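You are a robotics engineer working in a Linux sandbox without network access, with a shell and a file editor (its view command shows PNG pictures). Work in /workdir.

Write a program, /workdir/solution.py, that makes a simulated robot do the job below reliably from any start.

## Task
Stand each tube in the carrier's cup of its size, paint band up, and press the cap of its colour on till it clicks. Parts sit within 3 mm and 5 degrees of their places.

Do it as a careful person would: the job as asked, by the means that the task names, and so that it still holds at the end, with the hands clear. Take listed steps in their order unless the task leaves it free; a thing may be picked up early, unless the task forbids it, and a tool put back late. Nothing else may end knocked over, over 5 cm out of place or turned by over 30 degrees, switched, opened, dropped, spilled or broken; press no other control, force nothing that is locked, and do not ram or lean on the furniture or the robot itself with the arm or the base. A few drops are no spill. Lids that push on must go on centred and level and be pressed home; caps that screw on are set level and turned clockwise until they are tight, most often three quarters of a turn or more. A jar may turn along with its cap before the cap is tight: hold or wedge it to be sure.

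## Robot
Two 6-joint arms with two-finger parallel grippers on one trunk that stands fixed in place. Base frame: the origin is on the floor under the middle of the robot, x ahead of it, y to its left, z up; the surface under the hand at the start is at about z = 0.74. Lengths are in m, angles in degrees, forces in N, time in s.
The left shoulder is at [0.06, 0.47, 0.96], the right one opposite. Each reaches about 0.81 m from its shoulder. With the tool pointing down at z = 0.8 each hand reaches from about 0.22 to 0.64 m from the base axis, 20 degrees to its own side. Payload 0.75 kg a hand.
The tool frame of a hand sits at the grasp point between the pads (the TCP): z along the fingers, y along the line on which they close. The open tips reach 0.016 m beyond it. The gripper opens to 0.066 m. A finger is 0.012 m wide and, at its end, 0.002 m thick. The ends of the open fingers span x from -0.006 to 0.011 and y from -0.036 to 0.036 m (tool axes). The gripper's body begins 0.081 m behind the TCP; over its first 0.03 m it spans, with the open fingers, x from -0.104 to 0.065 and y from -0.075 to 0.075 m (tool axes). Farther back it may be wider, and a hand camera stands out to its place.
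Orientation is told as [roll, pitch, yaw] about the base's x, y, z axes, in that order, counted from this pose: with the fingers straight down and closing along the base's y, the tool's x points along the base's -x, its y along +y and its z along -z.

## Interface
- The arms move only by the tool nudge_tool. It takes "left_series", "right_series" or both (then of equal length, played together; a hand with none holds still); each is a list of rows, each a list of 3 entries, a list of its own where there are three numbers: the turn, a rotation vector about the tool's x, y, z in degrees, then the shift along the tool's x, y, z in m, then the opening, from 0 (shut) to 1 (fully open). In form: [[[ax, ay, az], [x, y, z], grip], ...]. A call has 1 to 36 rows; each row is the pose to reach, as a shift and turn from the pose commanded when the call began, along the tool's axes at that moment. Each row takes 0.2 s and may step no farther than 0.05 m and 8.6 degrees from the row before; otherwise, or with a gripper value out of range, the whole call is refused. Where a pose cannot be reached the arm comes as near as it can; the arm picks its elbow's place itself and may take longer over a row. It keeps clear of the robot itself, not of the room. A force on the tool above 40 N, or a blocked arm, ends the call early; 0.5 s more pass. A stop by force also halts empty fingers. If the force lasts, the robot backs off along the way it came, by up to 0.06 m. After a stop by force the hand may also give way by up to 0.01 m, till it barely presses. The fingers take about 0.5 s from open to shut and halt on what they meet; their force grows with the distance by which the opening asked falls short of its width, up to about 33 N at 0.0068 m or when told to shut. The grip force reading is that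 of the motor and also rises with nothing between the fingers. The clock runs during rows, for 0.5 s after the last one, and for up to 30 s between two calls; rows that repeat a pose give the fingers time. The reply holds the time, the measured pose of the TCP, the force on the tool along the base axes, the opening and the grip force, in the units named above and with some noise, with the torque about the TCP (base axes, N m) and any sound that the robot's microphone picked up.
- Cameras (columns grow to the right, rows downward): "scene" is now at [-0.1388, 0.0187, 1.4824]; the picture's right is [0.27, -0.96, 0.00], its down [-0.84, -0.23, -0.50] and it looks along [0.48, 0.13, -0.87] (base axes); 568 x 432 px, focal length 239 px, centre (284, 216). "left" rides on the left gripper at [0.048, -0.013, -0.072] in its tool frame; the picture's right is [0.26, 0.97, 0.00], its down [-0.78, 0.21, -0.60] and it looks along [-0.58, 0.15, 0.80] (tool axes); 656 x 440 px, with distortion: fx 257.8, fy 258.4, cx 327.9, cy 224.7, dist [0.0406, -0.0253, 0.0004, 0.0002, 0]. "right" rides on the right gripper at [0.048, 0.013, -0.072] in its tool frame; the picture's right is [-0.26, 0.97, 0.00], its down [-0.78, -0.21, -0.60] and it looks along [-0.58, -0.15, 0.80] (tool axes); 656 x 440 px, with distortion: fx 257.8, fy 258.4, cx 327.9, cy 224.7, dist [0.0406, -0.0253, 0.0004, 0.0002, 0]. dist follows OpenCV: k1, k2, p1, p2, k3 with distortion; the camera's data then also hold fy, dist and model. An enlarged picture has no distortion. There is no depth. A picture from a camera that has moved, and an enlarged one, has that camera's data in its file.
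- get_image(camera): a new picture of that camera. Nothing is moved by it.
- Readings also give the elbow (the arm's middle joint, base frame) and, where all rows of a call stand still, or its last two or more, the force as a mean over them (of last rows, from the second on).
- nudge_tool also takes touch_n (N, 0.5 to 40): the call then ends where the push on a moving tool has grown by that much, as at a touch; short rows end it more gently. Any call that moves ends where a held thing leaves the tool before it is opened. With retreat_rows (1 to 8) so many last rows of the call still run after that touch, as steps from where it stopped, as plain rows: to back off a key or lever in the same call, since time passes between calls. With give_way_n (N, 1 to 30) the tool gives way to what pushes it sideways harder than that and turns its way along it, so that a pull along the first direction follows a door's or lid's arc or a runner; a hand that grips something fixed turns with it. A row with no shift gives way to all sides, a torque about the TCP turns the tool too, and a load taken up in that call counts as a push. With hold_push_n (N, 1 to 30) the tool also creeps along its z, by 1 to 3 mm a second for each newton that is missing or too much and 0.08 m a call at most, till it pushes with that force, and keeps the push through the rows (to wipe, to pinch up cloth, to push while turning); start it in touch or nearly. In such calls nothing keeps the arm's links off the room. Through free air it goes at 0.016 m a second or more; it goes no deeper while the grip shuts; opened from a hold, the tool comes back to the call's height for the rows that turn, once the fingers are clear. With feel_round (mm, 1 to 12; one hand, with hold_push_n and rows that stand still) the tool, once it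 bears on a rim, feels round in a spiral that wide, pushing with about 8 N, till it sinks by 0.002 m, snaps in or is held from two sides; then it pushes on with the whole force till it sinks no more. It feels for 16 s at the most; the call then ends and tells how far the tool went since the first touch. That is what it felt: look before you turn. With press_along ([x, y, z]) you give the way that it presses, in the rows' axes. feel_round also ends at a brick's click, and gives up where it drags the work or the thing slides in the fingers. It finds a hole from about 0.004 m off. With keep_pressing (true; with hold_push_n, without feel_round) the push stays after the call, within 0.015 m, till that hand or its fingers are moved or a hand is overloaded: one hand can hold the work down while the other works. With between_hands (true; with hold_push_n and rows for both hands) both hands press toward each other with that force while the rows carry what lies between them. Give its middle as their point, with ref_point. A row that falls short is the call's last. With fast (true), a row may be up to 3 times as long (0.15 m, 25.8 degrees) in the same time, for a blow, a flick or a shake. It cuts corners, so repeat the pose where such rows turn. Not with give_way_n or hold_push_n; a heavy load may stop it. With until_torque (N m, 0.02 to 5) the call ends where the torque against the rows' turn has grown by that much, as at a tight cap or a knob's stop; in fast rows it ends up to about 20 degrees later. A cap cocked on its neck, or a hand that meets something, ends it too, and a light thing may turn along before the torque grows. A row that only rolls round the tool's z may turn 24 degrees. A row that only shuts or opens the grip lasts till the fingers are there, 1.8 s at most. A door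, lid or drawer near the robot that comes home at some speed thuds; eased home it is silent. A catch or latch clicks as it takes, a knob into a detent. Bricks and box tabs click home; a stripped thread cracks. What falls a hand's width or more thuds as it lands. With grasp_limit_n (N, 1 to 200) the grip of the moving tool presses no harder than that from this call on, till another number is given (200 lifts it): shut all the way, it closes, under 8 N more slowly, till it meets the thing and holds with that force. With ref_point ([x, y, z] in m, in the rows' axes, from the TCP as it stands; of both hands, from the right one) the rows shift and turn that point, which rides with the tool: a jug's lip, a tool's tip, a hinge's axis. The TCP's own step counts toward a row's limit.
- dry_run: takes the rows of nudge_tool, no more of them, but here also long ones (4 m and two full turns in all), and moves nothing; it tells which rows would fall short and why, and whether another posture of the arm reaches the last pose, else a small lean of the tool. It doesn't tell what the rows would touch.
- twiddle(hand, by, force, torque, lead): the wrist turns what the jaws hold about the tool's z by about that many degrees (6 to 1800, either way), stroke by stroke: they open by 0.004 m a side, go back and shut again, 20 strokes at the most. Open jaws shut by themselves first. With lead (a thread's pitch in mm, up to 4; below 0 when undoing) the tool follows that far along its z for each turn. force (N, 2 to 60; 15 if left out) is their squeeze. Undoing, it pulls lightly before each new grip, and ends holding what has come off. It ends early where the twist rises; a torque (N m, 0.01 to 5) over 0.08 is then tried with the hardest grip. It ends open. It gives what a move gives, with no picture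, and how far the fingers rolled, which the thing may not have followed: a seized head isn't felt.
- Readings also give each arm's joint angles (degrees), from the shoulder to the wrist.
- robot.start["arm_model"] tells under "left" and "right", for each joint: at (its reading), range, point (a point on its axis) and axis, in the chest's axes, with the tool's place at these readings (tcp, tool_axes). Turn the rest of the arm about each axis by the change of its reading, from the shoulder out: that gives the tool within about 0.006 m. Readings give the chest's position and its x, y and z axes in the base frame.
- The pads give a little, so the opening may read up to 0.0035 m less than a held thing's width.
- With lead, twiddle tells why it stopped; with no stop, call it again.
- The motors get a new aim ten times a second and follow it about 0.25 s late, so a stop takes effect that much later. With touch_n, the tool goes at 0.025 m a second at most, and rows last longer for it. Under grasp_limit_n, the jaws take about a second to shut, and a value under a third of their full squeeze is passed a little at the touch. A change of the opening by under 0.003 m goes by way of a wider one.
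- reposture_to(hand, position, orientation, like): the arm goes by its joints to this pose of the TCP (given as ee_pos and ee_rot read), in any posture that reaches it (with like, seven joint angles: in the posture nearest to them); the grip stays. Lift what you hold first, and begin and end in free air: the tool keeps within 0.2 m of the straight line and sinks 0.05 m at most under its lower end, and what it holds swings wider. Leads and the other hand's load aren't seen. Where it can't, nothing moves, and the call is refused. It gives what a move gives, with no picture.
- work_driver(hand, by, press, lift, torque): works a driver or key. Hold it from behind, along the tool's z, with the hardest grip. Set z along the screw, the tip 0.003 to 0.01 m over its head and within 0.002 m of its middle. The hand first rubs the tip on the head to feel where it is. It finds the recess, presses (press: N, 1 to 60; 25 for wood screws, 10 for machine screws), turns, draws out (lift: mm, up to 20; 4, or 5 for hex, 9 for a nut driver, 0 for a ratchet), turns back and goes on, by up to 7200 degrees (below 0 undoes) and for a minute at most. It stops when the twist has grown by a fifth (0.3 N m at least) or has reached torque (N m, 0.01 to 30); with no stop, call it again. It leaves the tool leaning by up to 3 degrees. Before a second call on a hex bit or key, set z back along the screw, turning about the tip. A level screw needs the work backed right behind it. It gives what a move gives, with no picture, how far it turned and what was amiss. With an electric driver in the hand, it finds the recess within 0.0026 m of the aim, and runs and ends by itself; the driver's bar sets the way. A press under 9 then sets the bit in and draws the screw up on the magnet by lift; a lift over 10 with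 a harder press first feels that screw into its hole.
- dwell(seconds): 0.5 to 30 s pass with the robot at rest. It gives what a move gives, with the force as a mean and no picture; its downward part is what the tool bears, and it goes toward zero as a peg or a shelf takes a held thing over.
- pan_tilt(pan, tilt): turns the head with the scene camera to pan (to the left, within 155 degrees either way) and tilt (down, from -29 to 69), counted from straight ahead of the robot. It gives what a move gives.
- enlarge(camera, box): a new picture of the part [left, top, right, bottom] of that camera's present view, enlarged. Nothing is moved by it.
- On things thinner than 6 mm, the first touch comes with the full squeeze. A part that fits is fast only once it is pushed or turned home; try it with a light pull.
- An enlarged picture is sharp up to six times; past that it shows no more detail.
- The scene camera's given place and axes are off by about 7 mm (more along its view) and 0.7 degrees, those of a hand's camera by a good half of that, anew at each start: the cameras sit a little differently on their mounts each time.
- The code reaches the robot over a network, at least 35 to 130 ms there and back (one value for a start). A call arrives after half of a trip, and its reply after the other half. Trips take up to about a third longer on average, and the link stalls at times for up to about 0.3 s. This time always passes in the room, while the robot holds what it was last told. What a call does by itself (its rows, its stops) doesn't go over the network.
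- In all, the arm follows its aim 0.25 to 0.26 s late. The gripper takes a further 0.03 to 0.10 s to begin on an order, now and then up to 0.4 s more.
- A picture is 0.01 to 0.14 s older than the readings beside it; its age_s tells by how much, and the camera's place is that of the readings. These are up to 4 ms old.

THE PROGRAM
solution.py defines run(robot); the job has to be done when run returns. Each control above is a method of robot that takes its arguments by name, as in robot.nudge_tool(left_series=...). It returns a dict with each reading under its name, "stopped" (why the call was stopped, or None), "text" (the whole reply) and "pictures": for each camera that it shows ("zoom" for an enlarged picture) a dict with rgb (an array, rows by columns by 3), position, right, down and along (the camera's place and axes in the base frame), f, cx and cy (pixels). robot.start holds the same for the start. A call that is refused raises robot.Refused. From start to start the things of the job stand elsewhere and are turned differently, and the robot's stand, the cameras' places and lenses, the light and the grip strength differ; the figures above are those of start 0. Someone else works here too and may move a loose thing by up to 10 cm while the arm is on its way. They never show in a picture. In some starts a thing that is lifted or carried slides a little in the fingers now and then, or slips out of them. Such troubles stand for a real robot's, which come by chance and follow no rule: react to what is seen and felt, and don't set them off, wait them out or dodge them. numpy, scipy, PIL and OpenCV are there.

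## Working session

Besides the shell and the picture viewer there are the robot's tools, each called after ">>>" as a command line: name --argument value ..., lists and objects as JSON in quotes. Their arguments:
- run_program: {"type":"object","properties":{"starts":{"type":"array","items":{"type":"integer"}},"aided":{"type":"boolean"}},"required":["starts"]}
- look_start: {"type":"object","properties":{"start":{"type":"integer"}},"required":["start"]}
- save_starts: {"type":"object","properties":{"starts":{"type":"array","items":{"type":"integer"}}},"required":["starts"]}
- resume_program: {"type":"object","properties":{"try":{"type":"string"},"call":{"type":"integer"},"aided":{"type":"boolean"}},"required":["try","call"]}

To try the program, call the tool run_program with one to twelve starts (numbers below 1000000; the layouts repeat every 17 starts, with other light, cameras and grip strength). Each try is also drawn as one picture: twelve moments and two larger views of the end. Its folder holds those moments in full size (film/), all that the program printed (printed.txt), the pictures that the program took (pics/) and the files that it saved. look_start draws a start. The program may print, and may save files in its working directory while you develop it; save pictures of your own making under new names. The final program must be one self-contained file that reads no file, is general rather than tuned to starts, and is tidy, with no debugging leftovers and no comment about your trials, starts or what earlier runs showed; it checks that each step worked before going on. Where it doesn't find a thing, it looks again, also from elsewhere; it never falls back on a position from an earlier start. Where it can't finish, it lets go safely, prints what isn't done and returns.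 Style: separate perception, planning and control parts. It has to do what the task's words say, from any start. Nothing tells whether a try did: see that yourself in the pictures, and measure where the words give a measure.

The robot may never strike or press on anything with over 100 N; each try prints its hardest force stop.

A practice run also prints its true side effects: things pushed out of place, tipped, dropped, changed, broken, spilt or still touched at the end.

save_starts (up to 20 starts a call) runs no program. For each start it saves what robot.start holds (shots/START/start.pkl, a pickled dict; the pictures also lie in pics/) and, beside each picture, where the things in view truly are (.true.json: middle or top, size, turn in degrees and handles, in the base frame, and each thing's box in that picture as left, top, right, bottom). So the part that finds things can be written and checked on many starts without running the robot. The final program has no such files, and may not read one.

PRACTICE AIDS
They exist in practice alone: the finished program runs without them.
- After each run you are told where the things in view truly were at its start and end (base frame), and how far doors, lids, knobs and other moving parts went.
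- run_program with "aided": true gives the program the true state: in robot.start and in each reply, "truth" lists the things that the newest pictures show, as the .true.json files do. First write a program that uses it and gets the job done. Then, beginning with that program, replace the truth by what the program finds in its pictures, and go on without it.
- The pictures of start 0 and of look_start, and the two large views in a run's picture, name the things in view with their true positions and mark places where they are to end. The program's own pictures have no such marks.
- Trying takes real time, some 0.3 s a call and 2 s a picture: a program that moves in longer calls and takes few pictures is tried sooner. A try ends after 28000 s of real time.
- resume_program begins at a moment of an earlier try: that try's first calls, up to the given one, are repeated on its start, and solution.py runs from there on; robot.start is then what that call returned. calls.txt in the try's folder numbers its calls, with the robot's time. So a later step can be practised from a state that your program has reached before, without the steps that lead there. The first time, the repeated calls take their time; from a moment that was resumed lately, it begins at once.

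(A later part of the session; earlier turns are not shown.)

```bash
cd /workdir/dev; cat src/a_base.py src/b_belief.py
```

```text
"""Stand four banded tubes in the carrier's cups and press their caps on.

Perception keeps one estimate of the parts, the cameras and the arms' own
errors, and corrects it by fitting the parts' outlines to the pictures.
Planning picks hands, grips, postures and paths on that estimate.  Control
moves the soft arms in small, corrected steps.  The job ties them together,
checks every step and starts afresh from a new look when one fails.

Lengths are in metres and angles in radians; poses are 4 x 4 matrices.
"""
import functools
import itertools
from collections import Counter, namedtuple

import cv2
import numpy as np
from scipy.spatial.transform import Rotation

SIDES = ("left", "right")
OTHER = {"left": "right", "right": "left"}
TABLE = 0.74
FULL_OPENING = 0.066
DEG = np.pi / 180
UP = np.array([0.0, 0.0, 1.0])
FINGERS_DOWN = np.diag([-1.0, 1.0, -1.0])


class Setback(Exception):
    """A step did not work out; the job looks again and plans anew."""


# --------------------------------------------------------------------------
# Geometry
# --------------------------------------------------------------------------

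def length(vectors):
    return np.sqrt(np.sum(np.square(vectors), axis=-1))


def unit(vectors):
    return vectors / np.maximum(length(vectors), 1e-12)[..., None]


def rotation(*vector):
    return cv2.Rodrigues(np.array(vector, float))[0]


def pose_of(position=(0, 0, 0), axes=None):
    pose = np.eye(4)
    pose[:3, 3] = position
    if axes is not None:
        pose[:3, :3] = axes
    return pose


def inverse(pose):
    return pose_of(-pose[:3, 3] @ pose[:3, :3], pose[:3, :3].T)


def carry(pose, points):
    return np.asarray(points) @ pose[:3, :3].T + pose[:3, 3]


def shifted(pose, shift):
    return pose_of(pose[:3, 3] + shift, pose[:3, :3])


def spun(pose, angle):
    """The pose turned about its own z."""
    return pose @ pose_of(axes=rotation(0, 0, angle))


def from_twist(twist):
    return pose_of(twist[:3], rotation(*twist[3:]))


def to_twist(pose):
    turn = Rotation.from_matrix(pose[:3, :3]).as_rotvec()
    return np.r_[pose[:3, 3], turn]


def adjoint(pose):
    """Takes a twist from the pose's frame to its parent's."""
    matrix = np.zeros((6, 6))
    matrix[:3, :3] = matrix[3:, 3:] = pose[:3, :3]
    matrix[:3, 3:] = np.cross(pose[:3, 3], pose[:3, :3].T).T
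    return matrix


def righted(pose, axis=UP):
    """The pose turned the shortest way until its z lies along the axis."""
    normal = np.cross(pose[:3, 2], axis)
    angle = np.arctan2(length(normal), pose[:3, 2] @ axis)
    about = unit(normal) if length(normal) > 1e-9 else pose[:3, 0]
    return pose_of(pose[:3, 3], rotation(*about * angle) @ pose[:3, :3])


def turned_like(pose, like):
    """The pose turned about its z to match another as nearly as it can."""
    return righted(pose_of(pose[:3, 3], like[:3, :3]), pose[:3, 2])


def lean_of(pose):
    return np.arccos(np.clip(pose[2, 2], -1, 1))


def overturned(pose):
    return pose @ np.diag([-1.0, 1.0, -1.0, 1.0])


def lying(position, heading):
    """A pose whose z lies level along the heading and whose x points down."""
    return pose_of(position, rotation(0, 0, heading) @ rotation(0, np.pi / 2, 0))


def tool_axes(heading, lean):
    """The fingers lean from straight down toward the heading."""
    return rotation(0, 0, heading) @ rotation(0, -lean, 0) @ FINGERS_DOWN


def rod(start, end, start_radius, end_radius):
    """A chain of balls, as rows of x, y, z and radius."""
    start, end = np.r_[start, start_radius], np.r_[end, end_radius]
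    count = length((end - start)[:3]) / ((start_radius + end_radius) / 2)
    return np.linspace(start, end, int(count) + 2)


def carry_balls(pose, balls):
    return np.c_[carry(pose, balls[:, :3]), balls[:, 3]]


def ball_gap(balls, others):
    apart = length(balls[:, None, :3] - others[None, :, :3])
    return np.min(apart - balls[:, 3:] - others[:, 3])


def balls_hide(balls, eye, points, beyond=False):
    """Which sight lines run into a ball (also behind the point, if asked)."""
    centres = balls[:, :3] - eye
    outside = length(centres) > balls[:, 3] + 0.01
    centres, radii = centres[outside], balls[outside, 3]
    along = unit(points - eye) @ centres.T
    limit = np.inf if beyond else length(points - eye)[:, None]
    miss = np.sum(centres ** 2, axis=1) - along ** 2
    return np.any((miss < radii ** 2) & (along > 0) & (along < limit), axis=1)


class Cylinders:
    """Solid cylinders, given as rows of centre, axis, half length, radius."""

    def __init__(self, rows):
        rows = np.reshape(rows, (-1, 8))
        self.centres, self.axes = rows[:, :3], rows[:, 3:6]
        self.halves, self.radii = rows[:, 6], rows[:, 7]

    def gap(self, balls):
        offsets = balls[:, None, :3] - self.centres
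        along = np.sum(offsets * self.axes, axis=-1)
        across = np.sqrt(np.abs(np.sum(offsets ** 2, axis=-1) - along ** 2))
        outside = np.hypot(np.maximum(np.abs(along) - self.halves, 0),
                           np.maximum(across - self.radii, 0))
        return np.min(outside - balls[:, 3:], initial=1.0)

    def hide(self, eye, points, grow, beyond=False):
        """Which sight lines run into a cylinder grown by so much."""
        rays, start = points - eye, eye - self.centres
        ray_z = rays @ self.axes.T + 1e-12
        start_z = np.sum(start * self.axes, axis=1)
        a = np.sum(rays ** 2, axis=1)[:, None] - ray_z ** 2 + 1e-12
        b = rays @ start.T - ray_z * start_z
        c = np.sum(start ** 2, axis=1) - start_z ** 2 - (self.radii + grow) ** 2
        root = np.sqrt(np.maximum(b * b - a * c, 0))
        ends = [(sign * (self.halves + grow) - start_z) / ray_z for sign in (1, -1)]
        enter = np.maximum(np.maximum((-b - root) / a, np.minimum(*ends)), 0)
        leave = np.minimum((-b + root) / a, np.maximum(*ends))
        return np.any(enter < (leave if beyond else np.minimum(leave, 1)), axis=1)


# --------------------------------------------------------------------------
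# Models of the parts and of the arms
# --------------------------------------------------------------------------

# How the logarithm of red, green and blue rises on entering a surface.  Bare
# steel mirrors its surroundings, so that any change counts as its edge.
TINTS = {
    "yellow": (0.5, 0.5, -1.0),
    "red": (1.0, -0.75, -0.25),
    "blue": (-0.75, -0.25, 1.0),
    "green": (-1.0, 1.0, 0.0),
    "black": (-0.33, -0.33, -0.33),
    "grey": (-1.0, 0.0, 1.0),
    "steel": (0.0, 0.0, 0.0),
}
TUBE_RADII = {"yellow": 0.010, "red": 0.0125, "blue": 0.015, "green": 0.0175}
EDGE_STEP = 0.002


def edge_rows(points, tangents, outwards, tint):
    """An outline is rows of a point, its tangent, the way out and the tint."""
    return np.hstack(np.broadcast_arrays(points, tangents, outwards, TINTS[tint]))


def straight_edge(start, end, outward, tint, step=EDGE_STEP):
    start, end = np.array(start), np.array(end)
    count = max(int(length(end - start) / step), 1)
    points = start + np.outer((np.arange(count) + 0.5) / count, end - start)
    return edge_rows(points, unit(end - start), outward, tint)


def round_edge(height, radius, middle, half_angle, tint, outward=None):
    count = max(int(2 * half_angle * radius / EDGE_STEP), 3)
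    angles = middle + np.linspace(-half_angle, half_angle, count + 2)[1:-1]
    radial = np.c_[np.cos(angles), np.sin(angles), np.zeros(count)]
    return edge_rows(radius * radial + height * UP, np.cross(UP, radial),
                     radial if outward is None else outward, tint)


def facing(eye, radius):
    """Middle and half angle of the side of a cylinder that the eye sees."""
    ratio = min(radius / max(length(eye[:2]), 1e-9), 0.99)
    return np.arctan2(eye[1], eye[0]), np.arccos(ratio)


def flanks(eye, radius, low, high, tint):
    middle, half_angle = facing(eye, radius)
    edges = []
    for angle in (middle - half_angle, middle + half_angle):
        radial = np.array([np.cos(angle), np.sin(angle), 0])
        edges.append(straight_edge(radius * radial + low * UP,
                                   radius * radial + high * UP, radial, tint))
    return edges


def end_edge(eye, radius, height, way, tint):
    """The outline at the end of a cylinder that faces up (way 1) or down."""
    middle, half_angle = facing(eye, radius)
    if (eye[2] - height) * way > 0:
        return round_edge(height, radius, middle + np.pi, np.pi - half_angle, tint)
    return round_edge(height, radius, middle, half_angle, tint, way * UP)


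def silhouette(eye, radius, low, high, tint):
    return flanks(eye, radius, low, high, tint) + [
        end_edge(eye, radius, low, -1, tint), end_edge(eye, radius, high, 1, tint)]


class RoundPart:
    """A tube or a cap; its frame is at its middle, with z toward its top.

    It belongs on its mate, at the pose of its seat there, and goes into or
    over the mate's mouth by its depth.
    """

    def home(self, layout):
        return layout[self.mate] @ self.seat

    def cylinders(self, pose):
        return [np.r_[pose[:3, 3], pose[:3, 2], self.half, self.radius]]

    def balls(self):
        end = max(self.half - self.radius / 2, 0) * UP
        return rod(-end, end, 1.1 * self.radius, 1.1 * self.radius)


class Tube(RoundPart):
    half = 0.065
    band = (0.0195, 0.037)
    depth = 0.037
    wall = 0.0021

    def __init__(self, colour, carrier):
        self.name, self.colour, self.mate = colour + " tube", colour, carrier
        self.radius = TUBE_RADII[colour]
        self.mass = 12 * self.radius
        self.seat = pose_of((carrier.cups[colour], 0, carrier.floor + self.half))
        self.height_in_rack = 0.012 + np.sqrt(2) * self.radius

    def outline(self, eye):
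        low, high = self.band
        middle, half_angle = facing(eye, self.radius)
        edges = flanks(eye, self.radius, -self.half, low, "steel")
        edges += flanks(eye, self.radius, low, high, self.colour)
        edges += flanks(eye, self.radius, high, self.half, "steel")
        for way, height in ((-1, low), (1, high)):
            edges.append(round_edge(height, self.radius, middle, half_angle,
                                    self.colour, way * UP))
            edges.append(end_edge(eye, self.radius, way * self.half, way, "steel"))
            if way * eye[2] - self.half > 0.3 * length(eye[:2]):
                edges.append(round_edge(way * self.half, self.radius - self.wall, 0, np.pi, "black"))
        return np.vstack(edges)


class Cap(RoundPart):
    half = 0.0103
    depth = 0.0175
    bevel = 0.0005
    mass = 0.01

    def __init__(self, tube):
        self.name, self.colour, self.mate = tube.colour + " cap", tube.colour, tube
        self.radius = tube.radius + 0.003
        self.seat = pose_of((tube.half - self.depth + self.half) * UP)

    def outline(self, eye):
        end = self.half - self.bevel
        return np.vstack(silhouette(eye, self.radius, -end, end, self.colour))


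class Carrier:
    """Its frame lies on the table under the row of cups, x along the row."""

    name = "carrier"
    cups = {"yellow": -0.1055, "red": -0.040, "blue": 0.0303, "green": 0.1057}
    wall, floor, rim = 0.0063, 0.008, 0.045
    corners = np.array([[-0.1445, -0.0468, 0.0075], [0.1445, -0.0468, 0.0075],
                        [0.1445, 0.0351, 0.0075], [-0.1445, 0.0351, 0.0075]])

    def cylinders(self, pose):
        half = (self.rim - self.floor) / 2
        return [np.r_[carry(pose, (x, 0, self.floor + half)), pose[:3, 2], half,
                      TUBE_RADII[colour] + self.wall] for colour, x in self.cups.items()]

    def outline(self, eye):
        edges = []
        for colour, x in self.cups.items():
            cup = np.vstack(silhouette(eye - (x, 0, 0), TUBE_RADII[colour] + self.wall,
                                       self.floor, self.rim, "black"))
            cup[:, 0] += x
            edges.append(cup)
        for start, end in zip(self.corners, np.roll(self.corners, -1, axis=0)):
            outward = np.cross(unit(end - start), UP)
            drop = start[2] * UP * (outward @ (eye - start) > 0)
            edges.append(straight_edge(start - drop, end - drop, outward, "grey", 0.006))
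        return np.vstack(edges)


PAD_X = 0.0025
FINGER = np.vstack(
    [rod((PAD_X + spread * 0.002, 0.002, 0.013), (0.005 + spread * 0.019, 0.012, -0.05),
         0.003, 0.011) for spread in (-1, 0, 1)]
    + [rod((x, 0.012, -0.06), (x, 0.012, -0.07), 0.013, 0.013) for x in (-0.008, 0.014)])
PALM = np.vstack([
    rod((0, -0.062, -0.093), (0, 0.062, -0.093), 0.022, 0.022),
    rod((0, 0, -0.115), (0, 0, -0.2), 0.03, 0.036),
    rod((-0.03, 0, -0.116), (-0.06, 0, -0.116), 0.018, 0.018),
    rod((-0.07, 0, -0.113), (-0.088, 0, -0.106), 0.026, 0.026)])


class Chain:
    """Kinematics and shape of one arm, from the robot's own model of it."""

    def __init__(self, side, start):
        model = start["arm_model"][side]
        points = np.array(model["point"])
        self.sign = 1 if side == "left" else -1
        self.shoulder = points[1] + start["chest position"]
        upper = points[3] - points[1]
        self.upper, self.fore = length(upper), length(points[5] - points[3])
        self.hand = length(model["tcp"] - points[5])
        self.crank = np.arccos(upper[2] / self.upper) - model["at"][1] * DEG
        self.low, self.high = np.delete(model["range"], 2, axis=0).T * DEG
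        tool = read_pose(start, side)
        self.camera = inverse(tool) @ picture_pose(start["pictures"][side])
        housing = self.camera[:3, 3] - 0.013 * self.camera[:3, 2]
        stalk = rod(housing, housing * (0.5, 1, 1), 0.013, 0.008)
        self.body = np.vstack([PALM, stalk])

    def links(self, q):
        """The tool's pose, and each joint's axis and a point on it."""
        base = rotation(0, 0, -self.sign * q[0])
        rise = q[1] + self.crank
        elbow = self.shoulder + self.upper * base @ (np.sin(rise), 0, np.cos(rise))
        fore = base @ rotation(0, q[1] + q[2], 0)
        wrist = elbow + self.fore * fore[:, 2]
        hand = fore @ rotation(0, 0, -self.sign * q[3]) @ rotation(0, q[4], 0)
        tool = pose_of(wrist + self.hand * hand[:, 2],
                       hand @ rotation(0, 0, -self.sign * q[5]))
        axes = np.array([-self.sign * UP, base[:, 1], base[:, 1], -self.sign * fore[:, 2],
                         hand[:, 1], -self.sign * hand[:, 2]])
        return tool, axes, np.array([self.shoulder] * 2 + [elbow] + [wrist] * 3)

    def pose(self, q):
        return self.links(q)[0]

    def jacobian(self, q):
        """Twists about the base's origin, one column for each joint."""
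        _, axes, points = self.links(q)
        return np.hstack([np.cross(points, axes), axes]).T

    def torques(self, q, load):
        """The pull of gravity on each joint, in N m."""
        tool, axes, points = self.links(q)
        shoulder, elbow, wrist, tip = points[1], points[2], points[3], tool[:3, 3]
        weights = ((2, 0.8, (shoulder + 2 * elbow) / 3), (3, 0.75, (elbow + wrist) / 2),
                   (6, 0.75, (wrist + tip) / 2), (6, load, tip))
        torques = np.zeros(6)
        for joints, mass, centre in weights:
            levers = np.sum(np.cross(UP, centre - points) * axes, axis=1)
            torques[:joints] += 9.81 * mass * levers[:joints]
        return torques

    def postures(self, pose):
        """The joint angles that give the pose, whatever the joints' ranges."""
        wrist = pose[:3, 3] - self.hand * pose[:3, 2] - self.shoulder
        reach = length(wrist)
        if not 0.1 < reach < self.upper + self.fore:
            return []
        upper, fore = self.upper, self.fore
        swing = np.arctan2(wrist[1], wrist[0])
        lift = (np.arccos(wrist[2] / reach) - self.crank
                - np.arccos((upper ** 2 + reach ** 2 - fore ** 2) / (2 * upper * reach)))
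        bend = self.crank + np.arccos((reach ** 2 - upper ** 2 - fore ** 2) / (2 * upper * fore))
        rest = (rotation(0, 0, swing) @ rotation(0, lift + bend, 0)).T @ pose[:3, :3]
        return [np.array([-self.sign * swing, lift, bend,
                          -self.sign * np.arctan2(way * rest[1, 2], way * rest[0, 2]),
                          way * np.arccos(np.clip(rest[2, 2], -1, 1)),
                          -self.sign * np.arctan2(way * rest[2, 1], -way * rest[2, 0])])
                for way in (1, -1)]

    def margin(self, q):
        return min(np.min(q - self.low), np.min(self.high - q))

    def balls(self, q, opening):
        """The fingers, and the rest of the hand and the arm, as balls."""
        tool, _, points = self.links(q)
        shoulder, elbow, wrist = points[1:4]
        finger = FINGER + (0, opening / 2, 0, 0)
        fingers = carry_balls(tool, np.vstack([finger, finger * (1, -1, 1, 1)]))
        forearm = unit(elbow - wrist)
        return fingers, np.vstack([
            carry_balls(tool, self.body),
            rod(wrist + 0.03 * forearm, wrist + 0.09 * forearm, 0.042, 0.05),
            rod(wrist + 0.13 * forearm, elbow, 0.033, 0.04),
            rod(elbow, shoulder, 0.05, 0.06)])


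def read_pose(reply, side):
    turn = Rotation.from_euler("xyz", reply[side + "_ee_rot"], degrees=True)
    return pose_of(reply[side + "_ee_pos"], turn.as_matrix() @ FINGERS_DOWN)


def picture_pose(picture):
    axes = np.array([picture["right"], picture["down"], picture["along"]]).T
    return pose_of(picture["position"], Rotation.from_matrix(axes).as_matrix())


# --------------------------------------------------------------------------
# Perception: the estimate
# --------------------------------------------------------------------------

def spreads(x, y, z, about_x, about_y, about_z):
    """A covariance of a pose from its spreads in millimetres and degrees."""
    return np.diag(np.r_[np.array([x, y, z]) / 1000,
                         np.array([about_x, about_y, about_z]) * DEG] ** 2)


def in_frame(covariance, axes):
    """A covariance along the parent's axes, told along a child's axes."""
    change = adjoint(pose_of(axes=axes.T))
    return change @ covariance @ change.T


Sighting = namedtuple("Sighting", "pose weights residual seen share surprise")


class Belief:
    """A Kalman filter over the parts, the cameras' mounts and the arms.

    Parts and cameras hang in a tree, on the table (None), on a hand or on
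    another part.  A joint differs from its reading by a fixed offset, by a
    flex under gravity and by a slack that changes as the arm moves.
    """

    OFFSET = np.array([0.8, 0.6, 0.6, 2.3, 1.6, 2.6]) * DEG
    FLEX = np.array([0.0, 0.1, 0.15, 0.5, 0.5, 0.0]) * DEG
    SLACK = np.array([0.06, 0.08, 0.08, 0.2, 0.2, 0.2]) * DEG
    SLACK_TRAVEL = 40 * DEG
    FIT_ERROR = spreads(0.1, 0.1, 0.1, 0.1, 0.1, 0.1)
    SCALE_ERROR = 0.004

    def __init__(self, chains, parts):
        self.chains = chains
        self.joints = {side: np.zeros(6) for side in SIDES}
        self.openings = {side: FULL_OPENING for side in SIDES}
        self.errors = {side: np.zeros((3, 6)) for side in SIDES}
        self.parent, self.local, self.block, self.mounts = {}, {}, {}, {}
        self.parts, self.fixtures = parts, []
        cameras = [("camera", name) for name in SIDES + ("scene",)]
        size = 0
        for node in list(SIDES) + cameras + parts:
            self.block[node] = slice(size, size + (18 if node in SIDES else 6))
            size = self.block[node].stop
        self.covariance = np.zeros((size, size))
        for side in SIDES:
            self.restart(side, np.diag(np.r_[self.OFFSET, self.FLEX, self.SLACK] ** 2))
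            self.put(("camera", side), side, np.eye(4), spreads(3.5, 3.5, 8, 0.4, 0.4, 0.4))
        self.put(("camera", "scene"), None, np.eye(4), spreads(6, 6, 14, 0.7, 0.7, 0.7))
        self.first_covariance = self.covariance.copy()

    def restart(self, node, covariance):
        block = self.block[node]
        self.covariance[block, :] = self.covariance[:, block] = 0
        self.covariance[block, block] = covariance

    def put(self, node, parent, local, covariance):
        self.parent[node], self.local[node] = parent, local
        self.restart(node, covariance)

    def hang(self, part, parent, pose, covariance):
        """Hang a part on a parent; the covariance is along the parent's axes."""
        local = inverse(self.pose(parent)) @ pose
        self.put(part, parent, local, in_frame(covariance, local[:3, :3]))

    def doubt(self, part, covariance):
        """Widen a part's covariance, along its parent's axes."""
        block = self.block[part]
        self.covariance[block, block] += in_frame(covariance, self.local[part][:3, :3])

    def loosen(self):
        """After a surprise, trust a little less what has been learnt of arms and cameras."""
        self.covariance += 0.05 * self.first_covariance

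    def forget(self, part):
        self.parent.pop(part, None)

    def knows(self, part):
        return part in self.parent and (
            self.parent[part] not in self.parts or self.knows(self.parent[part]))

    def held_by(self, side):
        return next((part for part in self.parts if self.parent.get(part) == side), None)

    def take_reading(self, side, q, opening):
        keep = np.exp(-length(q - self.joints[side]) / self.SLACK_TRAVEL)
        slack = slice(self.block[side].stop - 6, self.block[side].stop)
        self.errors[side][2] *= keep
        self.covariance[slack, :] *= keep
        self.covariance[:, slack] *= keep
        self.covariance[slack, slack] += np.diag((1 - keep ** 2) * self.SLACK ** 2)
        self.joints[side], self.openings[side] = q, opening

    def take_mount(self, camera, told):
        """Follow the place that a camera's latest picture tells for it."""
        node = ("camera", camera)
        if camera in SIDES:
            told = inverse(self.chains[camera].pose(self.joints[camera])) @ told
        before = self.mounts.get(camera, np.eye(4))
        self.local[node] = told @ inverse(before) @ self.local[node]
        self.mounts[camera] = told

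    def torques(self, side, q):
        held = self.held_by(side)
        return self.chains[side].torques(q, held.mass if held else 0)

    def joint_error(self, side, q):
        offset, flex, slack = self.errors[side]
        return offset + flex * self.torques(side, q) + slack

    def true_joints(self, side):
        return self.joints[side] + self.joint_error(side, self.joints[side])

    def pose(self, node):
        if node is None:
            return np.eye(4)
        if node in SIDES:
            return self.chains[node].pose(self.true_joints(node))
        return self.pose(self.parent[node]) @ self.local[node]

    def jacobian(self, node):
        """How the state moves a node, as a twist about the base's origin."""
        if node is None or node in SIDES:
            jacobian = np.zeros((6, len(self.covariance)))
            if node:
                joints = self.chains[node].jacobian(self.true_joints(node))
                flex = joints * self.torques(node, self.joints[node])
                jacobian[:, self.block[node]] = np.hstack([joints, flex, joints])
            return jacobian
        jacobian = self.jacobian(self.parent[node])
        jacobian[:, self.block[node]] = adjoint(self.pose(node))
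        return jacobian

    def relative(self, part, viewer):
        """A part's pose in a viewer's frame, and its Jacobian in its own."""
        pose = self.pose(part)
        jacobian = adjoint(inverse(pose)) @ (self.jacobian(part) - self.jacobian(viewer))
        return inverse(self.pose(viewer)) @ pose, jacobian

    def expect(self, part, viewer):
        pose, jacobian = self.relative(part, viewer)
        return pose, jacobian @ self.covariance @ jacobian.T

    def fuse(self, part, viewer, sighting):
        weights, total = sighting.weights, np.zeros(len(self.covariance))
        depth = weights[:, :3] @ inverse(sighting.pose)[:3, 3] * self.SCALE_ERROR
        noise = np.eye(6) + weights @ self.FIT_ERROR @ weights.T + np.outer(depth, depth)
        for _ in range(3):
            pose, jacobian = self.relative(part, viewer)
            rows = weights @ jacobian
            miss = sighting.residual - weights @ to_twist(inverse(sighting.pose) @ pose)
            spread = rows @ self.covariance
            gain = np.linalg.solve(spread @ rows.T + noise, spread).T
            step = gain @ (miss + rows @ total) - total
            total += step
            for side in SIDES:
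                self.errors[side] += step[self.block[side]].reshape(3, 6)
            for node in self.parent:
                self.local[node] = self.local[node] @ from_twist(step[self.block[node]])
        covariance = self.covariance - gain @ spread
        self.covariance = (covariance + covariance.T) / 2

    def layout(self):
        """The pose of every part whose place is known."""
        return {part: self.pose(part) for part in self.parts if self.knows(part)}

    def arm_balls(self, side):
        return np.vstack(self.chains[side].balls(self.true_joints(side), self.openings[side]))


def solids(layout, extra=()):
    rows = [row for part, pose in layout.items() for row in part.cylinders(pose)]
    return Cylinders(rows + list(extra))
```

```bash
cd /workdir/dev; cat src/c_vision.py
```

```text
# --------------------------------------------------------------------------
# Perception: fitting outlines to a picture
# --------------------------------------------------------------------------

def log_colour(rgb):
    return np.log(np.maximum(rgb, 0) + 20)


def tint_rise(change, tints):
    """How strongly a change of log colour looks like entering each tint."""
    steel = ~np.any(tints, axis=-1)
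    return np.where(steel, length(change), np.sum(change * tints, axis=-1))


class View:
    """A picture with its lens; points are given in the camera's frame."""

    def __init__(self, camera, picture):
        self.node = ("camera", camera)
        self.rgb = np.asarray(picture["rgb"], np.float32)
        self.size = np.array(self.rgb.shape[1::-1])
        self.focal = np.array([picture["f"], picture.get("fy", picture["f"])])
        self.centre = np.array([picture["cx"], picture["cy"]]) - 0.5
        self.lens = picture.get("dist", np.zeros(5))
        self.smooth = cv2.GaussianBlur(self.rgb, (0, 0), 0.6)
        self.slope_maps = {}

    def project(self, points):
        x, y = (points[..., i] / np.maximum(points[..., 2], 1e-3) for i in (0, 1))
        k1, k2, p1, p2, k3 = self.lens
        r2 = np.minimum(x * x + y * y, 2.6)
        gain = 1 + r2 * (k1 + r2 * (k2 + r2 * k3))
        bent = np.stack([x * gain + 2 * p1 * x * y + p2 * (r2 + 2 * x * x),
                         y * gain + p1 * (r2 + 2 * y * y) + 2 * p2 * x * y], axis=-1)
        return bent * self.focal + self.centre

    def shows(self, points, border=3):
        pixels = self.project(points)
        inside = np.all((pixels > border) & (pixels < self.size - 1 - border), axis=-1)
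        return inside & (points[..., 2] > 0.01)

    def sample(self, pixels):
        return cv2.remap(self.smooth, pixels.astype(np.float32), None, cv2.INTER_CUBIC,
                         borderMode=cv2.BORDER_REPLICATE)

    def slopes(self, pixels, blur):
        """The step of log colour along the rows and the columns."""
        if blur not in self.slope_maps:
            soft = cv2.GaussianBlur(log_colour(self.rgb), (0, 0), blur)
            maps = 2.5 * blur * np.stack(np.gradient(soft, axis=(1, 0)), axis=2)
            maps[[0, -1]] = maps[:, [0, -1]] = 0
            self.slope_maps[blur] = maps
        index = np.clip(np.rint(pixels).astype(int), 0, self.size - 1)
        return self.slope_maps[blur][index[..., 1], index[..., 0]]


class Trace:
    """The part of an outline that a view shows, in pixels."""

    def __init__(self, view, part, pose, hidden):
        whole = part.outline(inverse(pose)[:3, 3])
        outline = whole[view.shows(carry(pose, whole[:, :3]))]
        outline = outline[~hidden(pose, outline)]
        points, tangents, outwards, self.tints = np.split(outline, 4, axis=1)
        self.pixels = view.project(carry(pose, points))
        self.count, self.seen = len(points), len(points) / len(whole)
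        gradient = np.stack([(view.project(carry(pose, points + step)) - self.pixels) / 1e-5
                             for step in 1e-5 * np.eye(3)], axis=-1)
        along = unit(np.einsum("nij,nj->ni", gradient, tangents))
        normals = along[:, ::-1] * (1, -1)
        ways = np.einsum("ni,nij,nj->n", normals, gradient, outwards)
        self.normals = normals * np.sign(ways)[:, None]
        self.motion = np.concatenate([gradient, np.cross(points[:, None], gradient)], axis=-1)
        self.scale = view.focal[0] / length(carry(pose, points))


class OutlineFit:
    """Finds a part near where it is expected in a view."""

    LEAST_POINTS = 15
    DOUBTLESS_SHARE = 0.8
    TRIALS = 1200

    def __init__(self, view, part, hidden):
        self.view, self.part, self.hidden = view, part, hidden

    def trace(self, pose):
        return Trace(self.view, self.part, pose, self.hidden)

    def fit(self, pose, covariance):
        """The best match as a sighting, or None if too little is in view."""
        values, vectors = np.linalg.eigh(covariance)
        root = vectors * np.sqrt(np.maximum(values, 0))
        trace = self.trace(pose)
        if trace.count < self.LEAST_POINTS:
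            return None
        best = self.refine(pose, root, self.search(trace, root))
        if best is None or best.share < self.DOUBTLESS_SHARE:
            sightings = filter(None, [best, self.refine(pose, root, np.zeros(6))])
            best = max(sightings, key=lambda sighting: sighting.share, default=None)
        return best

    def refine(self, pose, root, steps):
        """Draw the outline onto the edges, from so many spreads off the pose."""
        for reach in (4.0, 2.5, 1.5):
            fitted = pose @ from_twist(root @ steps)
            trace = self.trace(fitted)
            if trace.count < self.LEAST_POINTS:
                return None
            reach *= max(1.0, np.median(trace.scale) / 4000)
            rows, offsets, near = self.match(trace, root, steps, reach)
            steps = steps + np.linalg.solve(root.T @ rows.T @ rows @ root + np.eye(6),
                                            root.T @ rows.T @ offsets - steps)
        basis, weights = np.linalg.qr(rows)
        return Sighting(fitted, weights, basis.T @ offsets, trace.seen, np.mean(near), length(steps))

    def search(self, trace, root):
        """Try many poses from the covariance, on ever sharper edge maps."""
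        some = np.unique(np.linspace(0, trace.count - 1, 90).astype(int))
        modes = trace.motion[some] @ root
        _, sizes, axes = np.linalg.svd(modes.reshape(-1, 6), full_matrices=False)
        sizes = sizes / np.sqrt(len(some)) + 1e-9
        random = np.random.default_rng(0)
        best, stride = np.zeros((1, 6)), 1.4 * sizes[0]
        while stride > 1.2:
            jumps = random.normal(size=(self.TRIALS, 6)) * np.minimum(1.4, stride / sizes)
            trials = np.vstack([best, np.resize(best, jumps.shape) + jumps @ axes])
            pixels = trace.pixels[some] + np.einsum("nij,kj->kni", modes, trials)
            blur = 2 ** int(np.clip(np.log2(stride / 3), 0, 3))
            slopes = self.view.slopes(pixels, blur)
            change = -np.einsum("knic,ni->knc", slopes, trace.normals[some])
            scores = np.mean(np.tanh(tint_rise(change, trace.tints[some]) / 0.4), axis=1)
            scores -= 0.004 * np.sum(trials ** 2, axis=1)
            best, stride = trials[np.argsort(-scores)[:20]], stride / 2.2
        return best[0]

    def find_edges(self, trace, reach):
        """For each point, how far out along its normal the likeliest edge lies.

        Against a background of the part's own tint, any change counts.
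        """
        places = np.arange(-np.ceil(reach) - 2.5, np.ceil(reach) + 2.6, 0.5)
        across = trace.pixels[:, None] + places[:, None] * trace.normals[:, None]
        along = (trace.normals[:, ::-1] * (1, -1))[:, None]
        profile = np.mean([self.view.sample(across + k * along) for k in (-1, 0, 1)], axis=0)
        steep = length(profile[:, 5:-3] - profile[:, 3:-5])
        logs, tints = log_colour(profile), trace.tints[:, None]
        inside, outside = logs[:, 1:-9], logs[:, 9:-1]
        alike = (np.sum(outside * tints, axis=-1) > 0.6) & (np.sum(inside * tints, axis=-1) > 0.2)
        rise = tint_rise(inside - outside, tints * ~alike[..., None])
        before, here, after = steep[:, :-2], steep[:, 1:-1], steep[:, 2:]
        places = places[5:-5] + 0.25 * (before - after) / np.minimum(before - 2 * here + after, -1e-6)
        worth = np.tanh(rise / 0.4) * np.exp(-0.5 * (places / reach) ** 2)
        worth *= (here >= before) & (here > after) & (rise > 0.12) & (here > 3)
        index = np.arange(trace.count), np.argmax(worth, axis=1)
        return np.where(worth[index] > 0, places[index], 0), worth[index] > 0

    def match(self, trace, root, steps, reach):
        """Weighted equations for the twist that takes the trace onto the edges.

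        Stray edges count less, and an even swelling of the outline, which blur
        can cause, is partly put down to the picture.
        """
        offsets, found = self.find_edges(trace, reach)
        rows = np.einsum("ni,nij->nj", trace.normals, trace.motion)
        noise = np.hypot(0.45, 0.00015 * trace.scale)
        design = np.c_[rows @ root, np.full(trace.count, 0.3)]
        misses = offsets
        for _ in range(4):
            weights = found / noise / (1 + (misses / np.maximum(noise, reach / 3)) ** 2)
            weighted = design * weights[:, None]
            change = np.linalg.solve(weighted.T @ weighted + np.eye(7),
                                     weighted.T @ (offsets * weights) - np.r_[steps, 0])
            misses = offsets - design @ change
        weights = weights * 0.6
        swell = 0.3 * weights
        damping = (1 - 1 / np.sqrt(1 + swell @ swell)) / max(swell @ swell, 1e-9)
        equations = np.c_[rows, offsets] * weights[:, None]
        equations -= damping * np.outer(swell, swell @ equations)
        return equations[:, :6], equations[:, 6], found & (np.abs(misses) < 1.7 * noise)
```

```bash
cd /workdir/dev; cat src/d_eyes.py
```

```text
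# --------------------------------------------------------------------------
# Perception: looking at the parts and searching for them
# --------------------------------------------------------------------------

FOUND, MISSING, HIDDEN = "found", "missing", "hidden"
WORK_AREA = np.array([[0.12, -0.62], [0.85, 0.62]])
Guess = namedtuple("Guess", "parent pose covariance")


def box_around(centre, size):
    return centre + size * np.array(list(itertools.product((-1, 1), repeat=3)))


class Eyes:
    """Takes pictures and corrects the belief with what they show."""

    GOOD_SHARE, SURE_SHARE = 0.55, 0.7
    WELL_SEEN = 0.3
    MOST_SURPRISE = 4.5
    MOST_ZOOM = 6
    LEEWAY = {"carrier": spreads(10, 10, 0, 0, 0, 4), "held": spreads(8, 1, 8, 1, 10, 1),
              "seated": spreads(1.5, 1.5, 3, 2, 2, 0), "loose": spreads(10, 10, 4, 1, 1, 6)}

    def __init__(self, rig, belief):
        self.rig, self.belief = rig, belief
        self.missed, self.either_way = set(), set()
        self.whole = {name: self.admit(name, picture)
                      for name, picture in rig.robot.start["pictures"].items()}

    def admit(self, camera, picture):
        self.belief.take_mount(camera, picture_pose(picture))
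        return View(camera, picture)

    def take(self, camera, focus=None):
        """A view of the camera, enlarged around the focus points if any."""
        self.rig.come_to_rest()
        if focus is None:
            return self.admit(camera, self.rig.picture(camera))
        whole = self.whole[camera]
        pixels = whole.project(carry(inverse(self.belief.pose(whole.node)), focus))
        low, high = (np.clip(ends, 0, whole.size) for ends in (pixels.min(0), pixels.max(0)))
        size = whole.size * np.clip(np.max((high - low) / whole.size), 1 / self.MOST_ZOOM, 1)
        corner = np.clip((low + high - size) / 2, 0, whole.size - size)
        box = [int(round(value)) for value in np.r_[corner, corner + size]]
        return self.admit(camera, self.rig.picture(camera, box))

    def hider(self, view, part):
        """A test of which points of the part's outline can't be made out."""
        belief = self.belief
        camera = belief.pose(view.node)
        eye = camera[:3, 3]
        arms = {side: belief.arm_balls(side) for side in SIDES}
        for side, balls in arms.items():
            well_placed = belief.held_by(side) and view.node[1] != side
            balls[:, 3] += (0.002 if well_placed else 0.02) * length(balls[:, :3] - eye)
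        balls = np.vstack(list(arms.values()))
        others = solids({other: pose for other, pose in belief.layout().items()
                         if other is not part})

        def hidden(pose, outline):
            pose = camera @ pose
            points = carry(pose, outline[:, :3])
            itself = Cylinders(part.cylinders(pose))
            mask = (balls_hide(balls, eye, points) | others.hide(eye, points, 0.0004)
                    | itself.hide(eye, points, -0.0004))
            if isinstance(part, Carrier):
                black = np.all(outline[:, 9:] == TINTS["black"], axis=1)
                beside = carry(pose, outline[:, :3] + 0.002 * outline[:, 6:9])
                mask |= black & (itself.hide(eye, beside, 0, beyond=True)
                                 | balls_hide(balls, eye, beside, beyond=True))
            return mask

        return hidden

    def sight(self, view, part, leeway=None):
        pose, covariance = self.belief.expect(part, view.node)
        if leeway is not None:
            covariance = covariance + in_frame(leeway, self.belief.local[part][:3, :3])
        return OutlineFit(view, part, self.hider(view, part)).fit(pose, covariance)

    def convincing(self, sighting):
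        """The farther a match lies from what was expected, the better it has to be."""
        return (sighting is not None and sighting.surprise < self.MOST_SURPRISE
                and sighting.share > self.GOOD_SHARE + 0.06 * sighting.surprise)

    def leeway(self, part):
        parent = self.belief.parent[part]
        return self.LEEWAY["carrier" if isinstance(part, Carrier) else "loose" if parent is None
                           else "held" if parent in SIDES else "seated"]

    def find(self, view, part):
        """Look for a part where it should be, then a little way around.

        Whether a held part has slid is left to the camera of the hand that holds it.
        """
        sighting = self.sight(view, part)
        if sighting is None:
            return HIDDEN
        if not self.convincing(sighting):
            holder = self.belief.parent[part]
            if sighting.seen < self.WELL_SEEN or holder in SIDES and view.node[1] != holder:
                return HIDDEN
            sighting = self.sight(view, part, self.leeway(part))
            if not (self.convincing(sighting) and sighting.share > self.SURE_SHARE
                    and sighting.seen > self.WELL_SEEN):
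                return MISSING
            self.belief.doubt(part, self.leeway(part))
            if holder not in SIDES:
                self.belief.loosen()
        self.accept(view, part, sighting)
        return FOUND

    def accept(self, view, part, sighting):
        self.belief.fuse(part, view.node, sighting)
        self.missed.discard(part)
        if part in self.either_way:
            self.tell_ends(view, part, sighting.pose)

    def tell_ends(self, view, cap, pose):
        """Settle which way round a cap is: its open end is a bright rim round a dark hollow."""
        facing_top, shades = unit(inverse(pose)[:3, 3])[2], []
        for inset in (0.0015, 0.005):
            ring = round_edge(np.copysign(cap.half, facing_top), cap.radius - inset, 0, np.pi, "black")
            points = carry(pose, ring[:, :3])
            clear = view.shows(points) & ~self.hider(view, cap)(pose, ring)
            if abs(facing_top) < 0.4 or clear.mean() < 0.6:
                return
            shades.append(np.median(log_colour(view.sample(view.project(points[clear])[None])).mean(-1)))
        hollowness = shades[0] - shades[1] - 0.35
        if abs(hollowness) > 0.1:
            self.either_way.discard(cap)
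            if hollowness * facing_top > 0:
                self.belief.hang(cap, self.belief.parent[cap], overturned(self.belief.pose(cap)),
                                 self.leeway(cap))

    def look(self, camera, parts, focus=None):
        view = self.take(camera, focus)
        return {part: self.find(view, part) for part in parts if self.belief.knows(part)}

    def observe(self, camera, parts, helpers=(), focus=None):
        """Look with a camera and, enlarged, with helping ones; every part must show."""
        results = [self.look(camera, parts)] + [self.look(name, parts, focus) for name in helpers]
        for part in parts:
            if not any(result[part] == FOUND for result in results):
                self.missed.add(part)
                raise Setback("the %s isn't seen where it was" % part.name)


class Survey:
    """Finds the parts anywhere on the table, with a camera that stands still."""

    HEADINGS = np.arange(0, 360, 30) * DEG

    def __init__(self, eyes, camera):
        self.eyes, self.belief, self.camera = eyes, eyes.belief, camera
        self.close_ups = []

    @property
    def viewpoint(self):
        return self.belief.pose(("camera", self.camera))

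    def overviews(self):
        """A hand's whole picture, or the scene camera's of each half of the table."""
        if self.camera in SIDES:
            return [self.eyes.take(self.camera)]
        return [self.eyes.take(self.camera, np.array([(x, y, TABLE) for x in WORK_AREA[:, 0]
                                                      for y in (0, edge)]))
                for edge in WORK_AREA[:, 1]]

    @staticmethod
    def grid(step):
        xs, ys = (np.arange(low, high, step) for low, high in WORK_AREA.T)
        return np.stack(np.meshgrid(xs, ys, indexing="ij"), axis=-1)

    def seen_from_above(self, step, height):
        """A map of the log colour at a height, with that of the table taken off."""
        places = self.grid(step)
        points = np.concatenate([places, np.full(places.shape[:-1] + (1,), height)], axis=-1)
        points = carry(inverse(self.viewpoint), points)
        colours = np.full(points.shape, np.nan)
        for view in self.overviews:
            shown = view.shows(points)
            colours[shown] = log_colour(view.sample(view.project(points)))[shown]
        rows, columns = np.array(colours.shape[:2]) // 5
        table = np.nanmedian(colours[rows:-rows, columns:-columns], axis=(0, 1))
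        return np.nan_to_num(colours - table)

    def close_up(self, centre, size):
        for view in self.close_ups:
            if view.shows(carry(inverse(self.viewpoint), box_around(centre, size))).all():
                return view
        view = self.eyes.take(self.camera, box_around(centre, size + (0.01, 0.05, 0)))
        self.close_ups.append(view)
        return view

    def view_of(self, part, pose):
        if self.camera in SIDES:
            return self.overviews[0]
        if isinstance(part, Carrier):
            return self.close_up(pose[:3, 3], np.abs(pose[:3, 0]) * 0.12 + (0.06, 0.06, 0.04))
        return self.close_up(pose[:3, 3], np.abs(pose[:3, 2]) * part.half + (0.04, 0.04, 0.02))

    def patches(self, part, height, step=0.002):
        """The middles of small patches of a part's colour that no other part accounts for."""
        change = self.seen_from_above(step, height)
        rises = np.stack([change @ TINTS[name] for name in TUBE_RADII])
        own = change @ TINTS[part.colour]
        mask = (own > 0.45) & (own >= rises.max(axis=0) - 1e-6)
        _, _, stats, middles = cv2.connectedComponentsWithStats(mask.astype(np.uint8))
        sizes = stats[:, 2:4].max(axis=1) * step
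        areas = stats[:, 4] * step ** 2
        spots = [np.r_[WORK_AREA[0] + middles[i, ::-1] * step, height]
                 for i in np.argsort(-areas) if areas[i] > 4e-5 and sizes[i] < 0.085]
        others = solids({other: pose for other, pose in self.belief.layout().items()
                         if getattr(other, "colour", None) == part.colour})
        eye = self.viewpoint[:3, 3]
        return [spot for spot in spots[:5] if not others.hide(eye, spot[None], 0.002, True)[0]]

    def carrier_guesses(self, carrier, step=0.004):
        """Poses at which four black spots in a row stand on a light plate."""
        grid = self.grid(step)
        dark = self.seen_from_above(step, TABLE + 0.027)
        dark = cv2.blur(np.clip(dark @ TINTS["black"] / 0.9, 0, 1), (5, 5))
        light = self.seen_from_above(step, TABLE + carrier.floor)
        light = (light @ TINTS["grey"] > 0.2) & (light @ TINTS["black"] < 0.3)
        light = cv2.blur(light.astype(float), (3, 3))
        cups = np.array([(x, 0) for x in carrier.cups.values()])
        plate = np.array([(x, y) for x in np.linspace(-0.135, 0.135, 7) for y in (-0.038, 0.029)])

        def mean_at(image, middles, points):
            index = np.rint((middles[:, None] + points - WORK_AREA[0]) / step).astype(int)
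            index = np.clip(index, 0, np.array(image.shape) - 1)
            return image[index[..., 0], index[..., 1]].mean(axis=1)

        spots = grid[(dark > 0.6) & (cv2.blur(light, (21, 21)) > 0.1)]
        guesses = []
        for heading in np.arange(0, 360, 4) * DEG if len(spots) else ():
            axes = rotation(0, 0, heading)
            turn = axes[:2, :2].T
            middles = spots - cups[2] @ turn
            scores = 2 * mean_at(dark, middles, cups @ turn) + mean_at(light, middles, plate @ turn)
            guesses.append((scores.max(), np.r_[middles[scores.argmax()], TABLE], axes))
        guesses.sort(key=lambda guess: -guess[0])
        yield [Guess(None, pose_of(middle, axes), spreads(6, 6, 0.3, 0.1, 0.1, 3))
               for _, middle, axes in guesses[:8]]

    def seated_guesses(self, part):
        if not self.belief.knows(part.mate) or lean_of(self.belief.pose(part.mate)) > 10 * DEG:
            return []
        return [Guess(part.mate, part.home(self.belief.layout()), Eyes.LEEWAY["seated"])]

    def cap_guesses(self, cap):
        """On its tube or on the table; failing that, on its side, on something low or askew."""
        seats = self.seated_guesses(cap)
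        yield seats + [
            Guess(None, pose_of(spot), spreads(6, 6, 0.3, 0.3, 0.3, 0))
            for spot in self.patches(cap, TABLE + cap.half)]
        yield [Guess(None, lying(spot, heading), spreads(6, 6, 2, 1, 1, 10))
               for spot in self.patches(cap, TABLE + cap.radius) for heading in self.HEADINGS[:6]
               ] + [Guess(None, pose_of(spot), spreads(6, 6, 5, 8, 8, 0))
                    for spot in self.patches(cap, TABLE + cap.half + Carrier.floor)]
        yield [Guess(None, shifted(seat.pose, 0.013 * UP) @ pose_of(axes=tool_axes(heading, 0.3) @ FINGERS_DOWN),
                     spreads(4, 4, 4, 10, 10, 0)) for seat in seats for heading in self.HEADINGS[::2]]

    def tube_guesses(self, tube):
        """In its cup, in the rack or on the table; failing that, leaning or on end."""
        band = pose_of(-np.mean(tube.band) * UP)
        rails = Cylinders(self.belief.fixtures)
        spots = [spot for spot in self.patches(tube, TABLE + tube.height_in_rack)
                 if not self.belief.fixtures or rails.gap(np.r_[spot, 0][None]) < 0.02]
        spots = spots or self.patches(tube, TABLE + tube.radius)
        yield self.seated_guesses(tube) + [
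            Guess(None, lying(spot, heading) @ band, spreads(9, 9, 4, 0.7, 0.7, 10))
            for spot in spots for heading in self.HEADINGS]
        yield [Guess(None, lying(spot, heading) @ band, spreads(10, 10, 10, 8, 8, 10))
               for spot in self.patches(tube, TABLE + tube.radius + 0.015)
               for heading in self.HEADINGS
               ] + [Guess(None, pose_of(spot) @ band, spreads(8, 8, 4, 4, 4, 0))
                    for spot in self.patches(tube, TABLE + 0.097)]

    def confirm(self, part):
        """Whether a part is seen about where it was, or is merely hidden there."""
        if not self.belief.knows(part):
            return False
        result = self.eyes.find(self.view_of(part, self.belief.pose(part)), part)
        return result != MISSING and part not in self.eyes.missed

    def try_guess(self, part, guess):
        view = self.view_of(part, guess.pose)
        self.belief.hang(part, *guess)
        sighting = self.eyes.sight(view, part)
        self.belief.forget(part)
        well_seen = sighting is not None and sighting.seen > Eyes.WELL_SEEN
        return sighting.share if well_seen else 0, guess, view, sighting

    def adopt(self, part, guesses):
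        """Keep the best of some guesses for a part, if it fits well."""
        share, guess, view, sighting = max((self.try_guess(part, guess) for guess in guesses),
                                           key=lambda result: result[0])
        if share <= Eyes.SURE_SHARE:
            return False
        self.belief.hang(part, *guess)
        self.eyes.either_way.discard(part)
        if isinstance(part, Cap) and guess.parent is None:
            self.eyes.either_way.add(part)
        self.eyes.accept(view, part, sighting)
        return True

    def search(self, part):
        """Look for a part anywhere, in the likely poses first."""
        self.belief.forget(part)
        rounds = {Carrier: self.carrier_guesses, Cap: self.cap_guesses, Tube: self.tube_guesses}
        return any(self.adopt(part, guesses) for guesses in rounds[type(part)](part) if guesses)

    def search_hand(self, part):
        """Look for a held part that has swung about the line between the pads."""
        pose, leeway = self.belief.pose(part), Eyes.LEEWAY["held"]
        pads = self.belief.pose(self.camera) @ pose_of((PAD_X, 0, 0.005))
        swings = [pads @ pose_of(axes=rotation(0, angle, 0)) @ inverse(pads)
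                  for angle in np.arange(-84, 85, 12) * DEG]
        if not self.adopt(part, [Guess(self.camera, swing @ pose, leeway) for swing in swings]):
            self.belief.hang(part, self.camera, pose, leeway)
```

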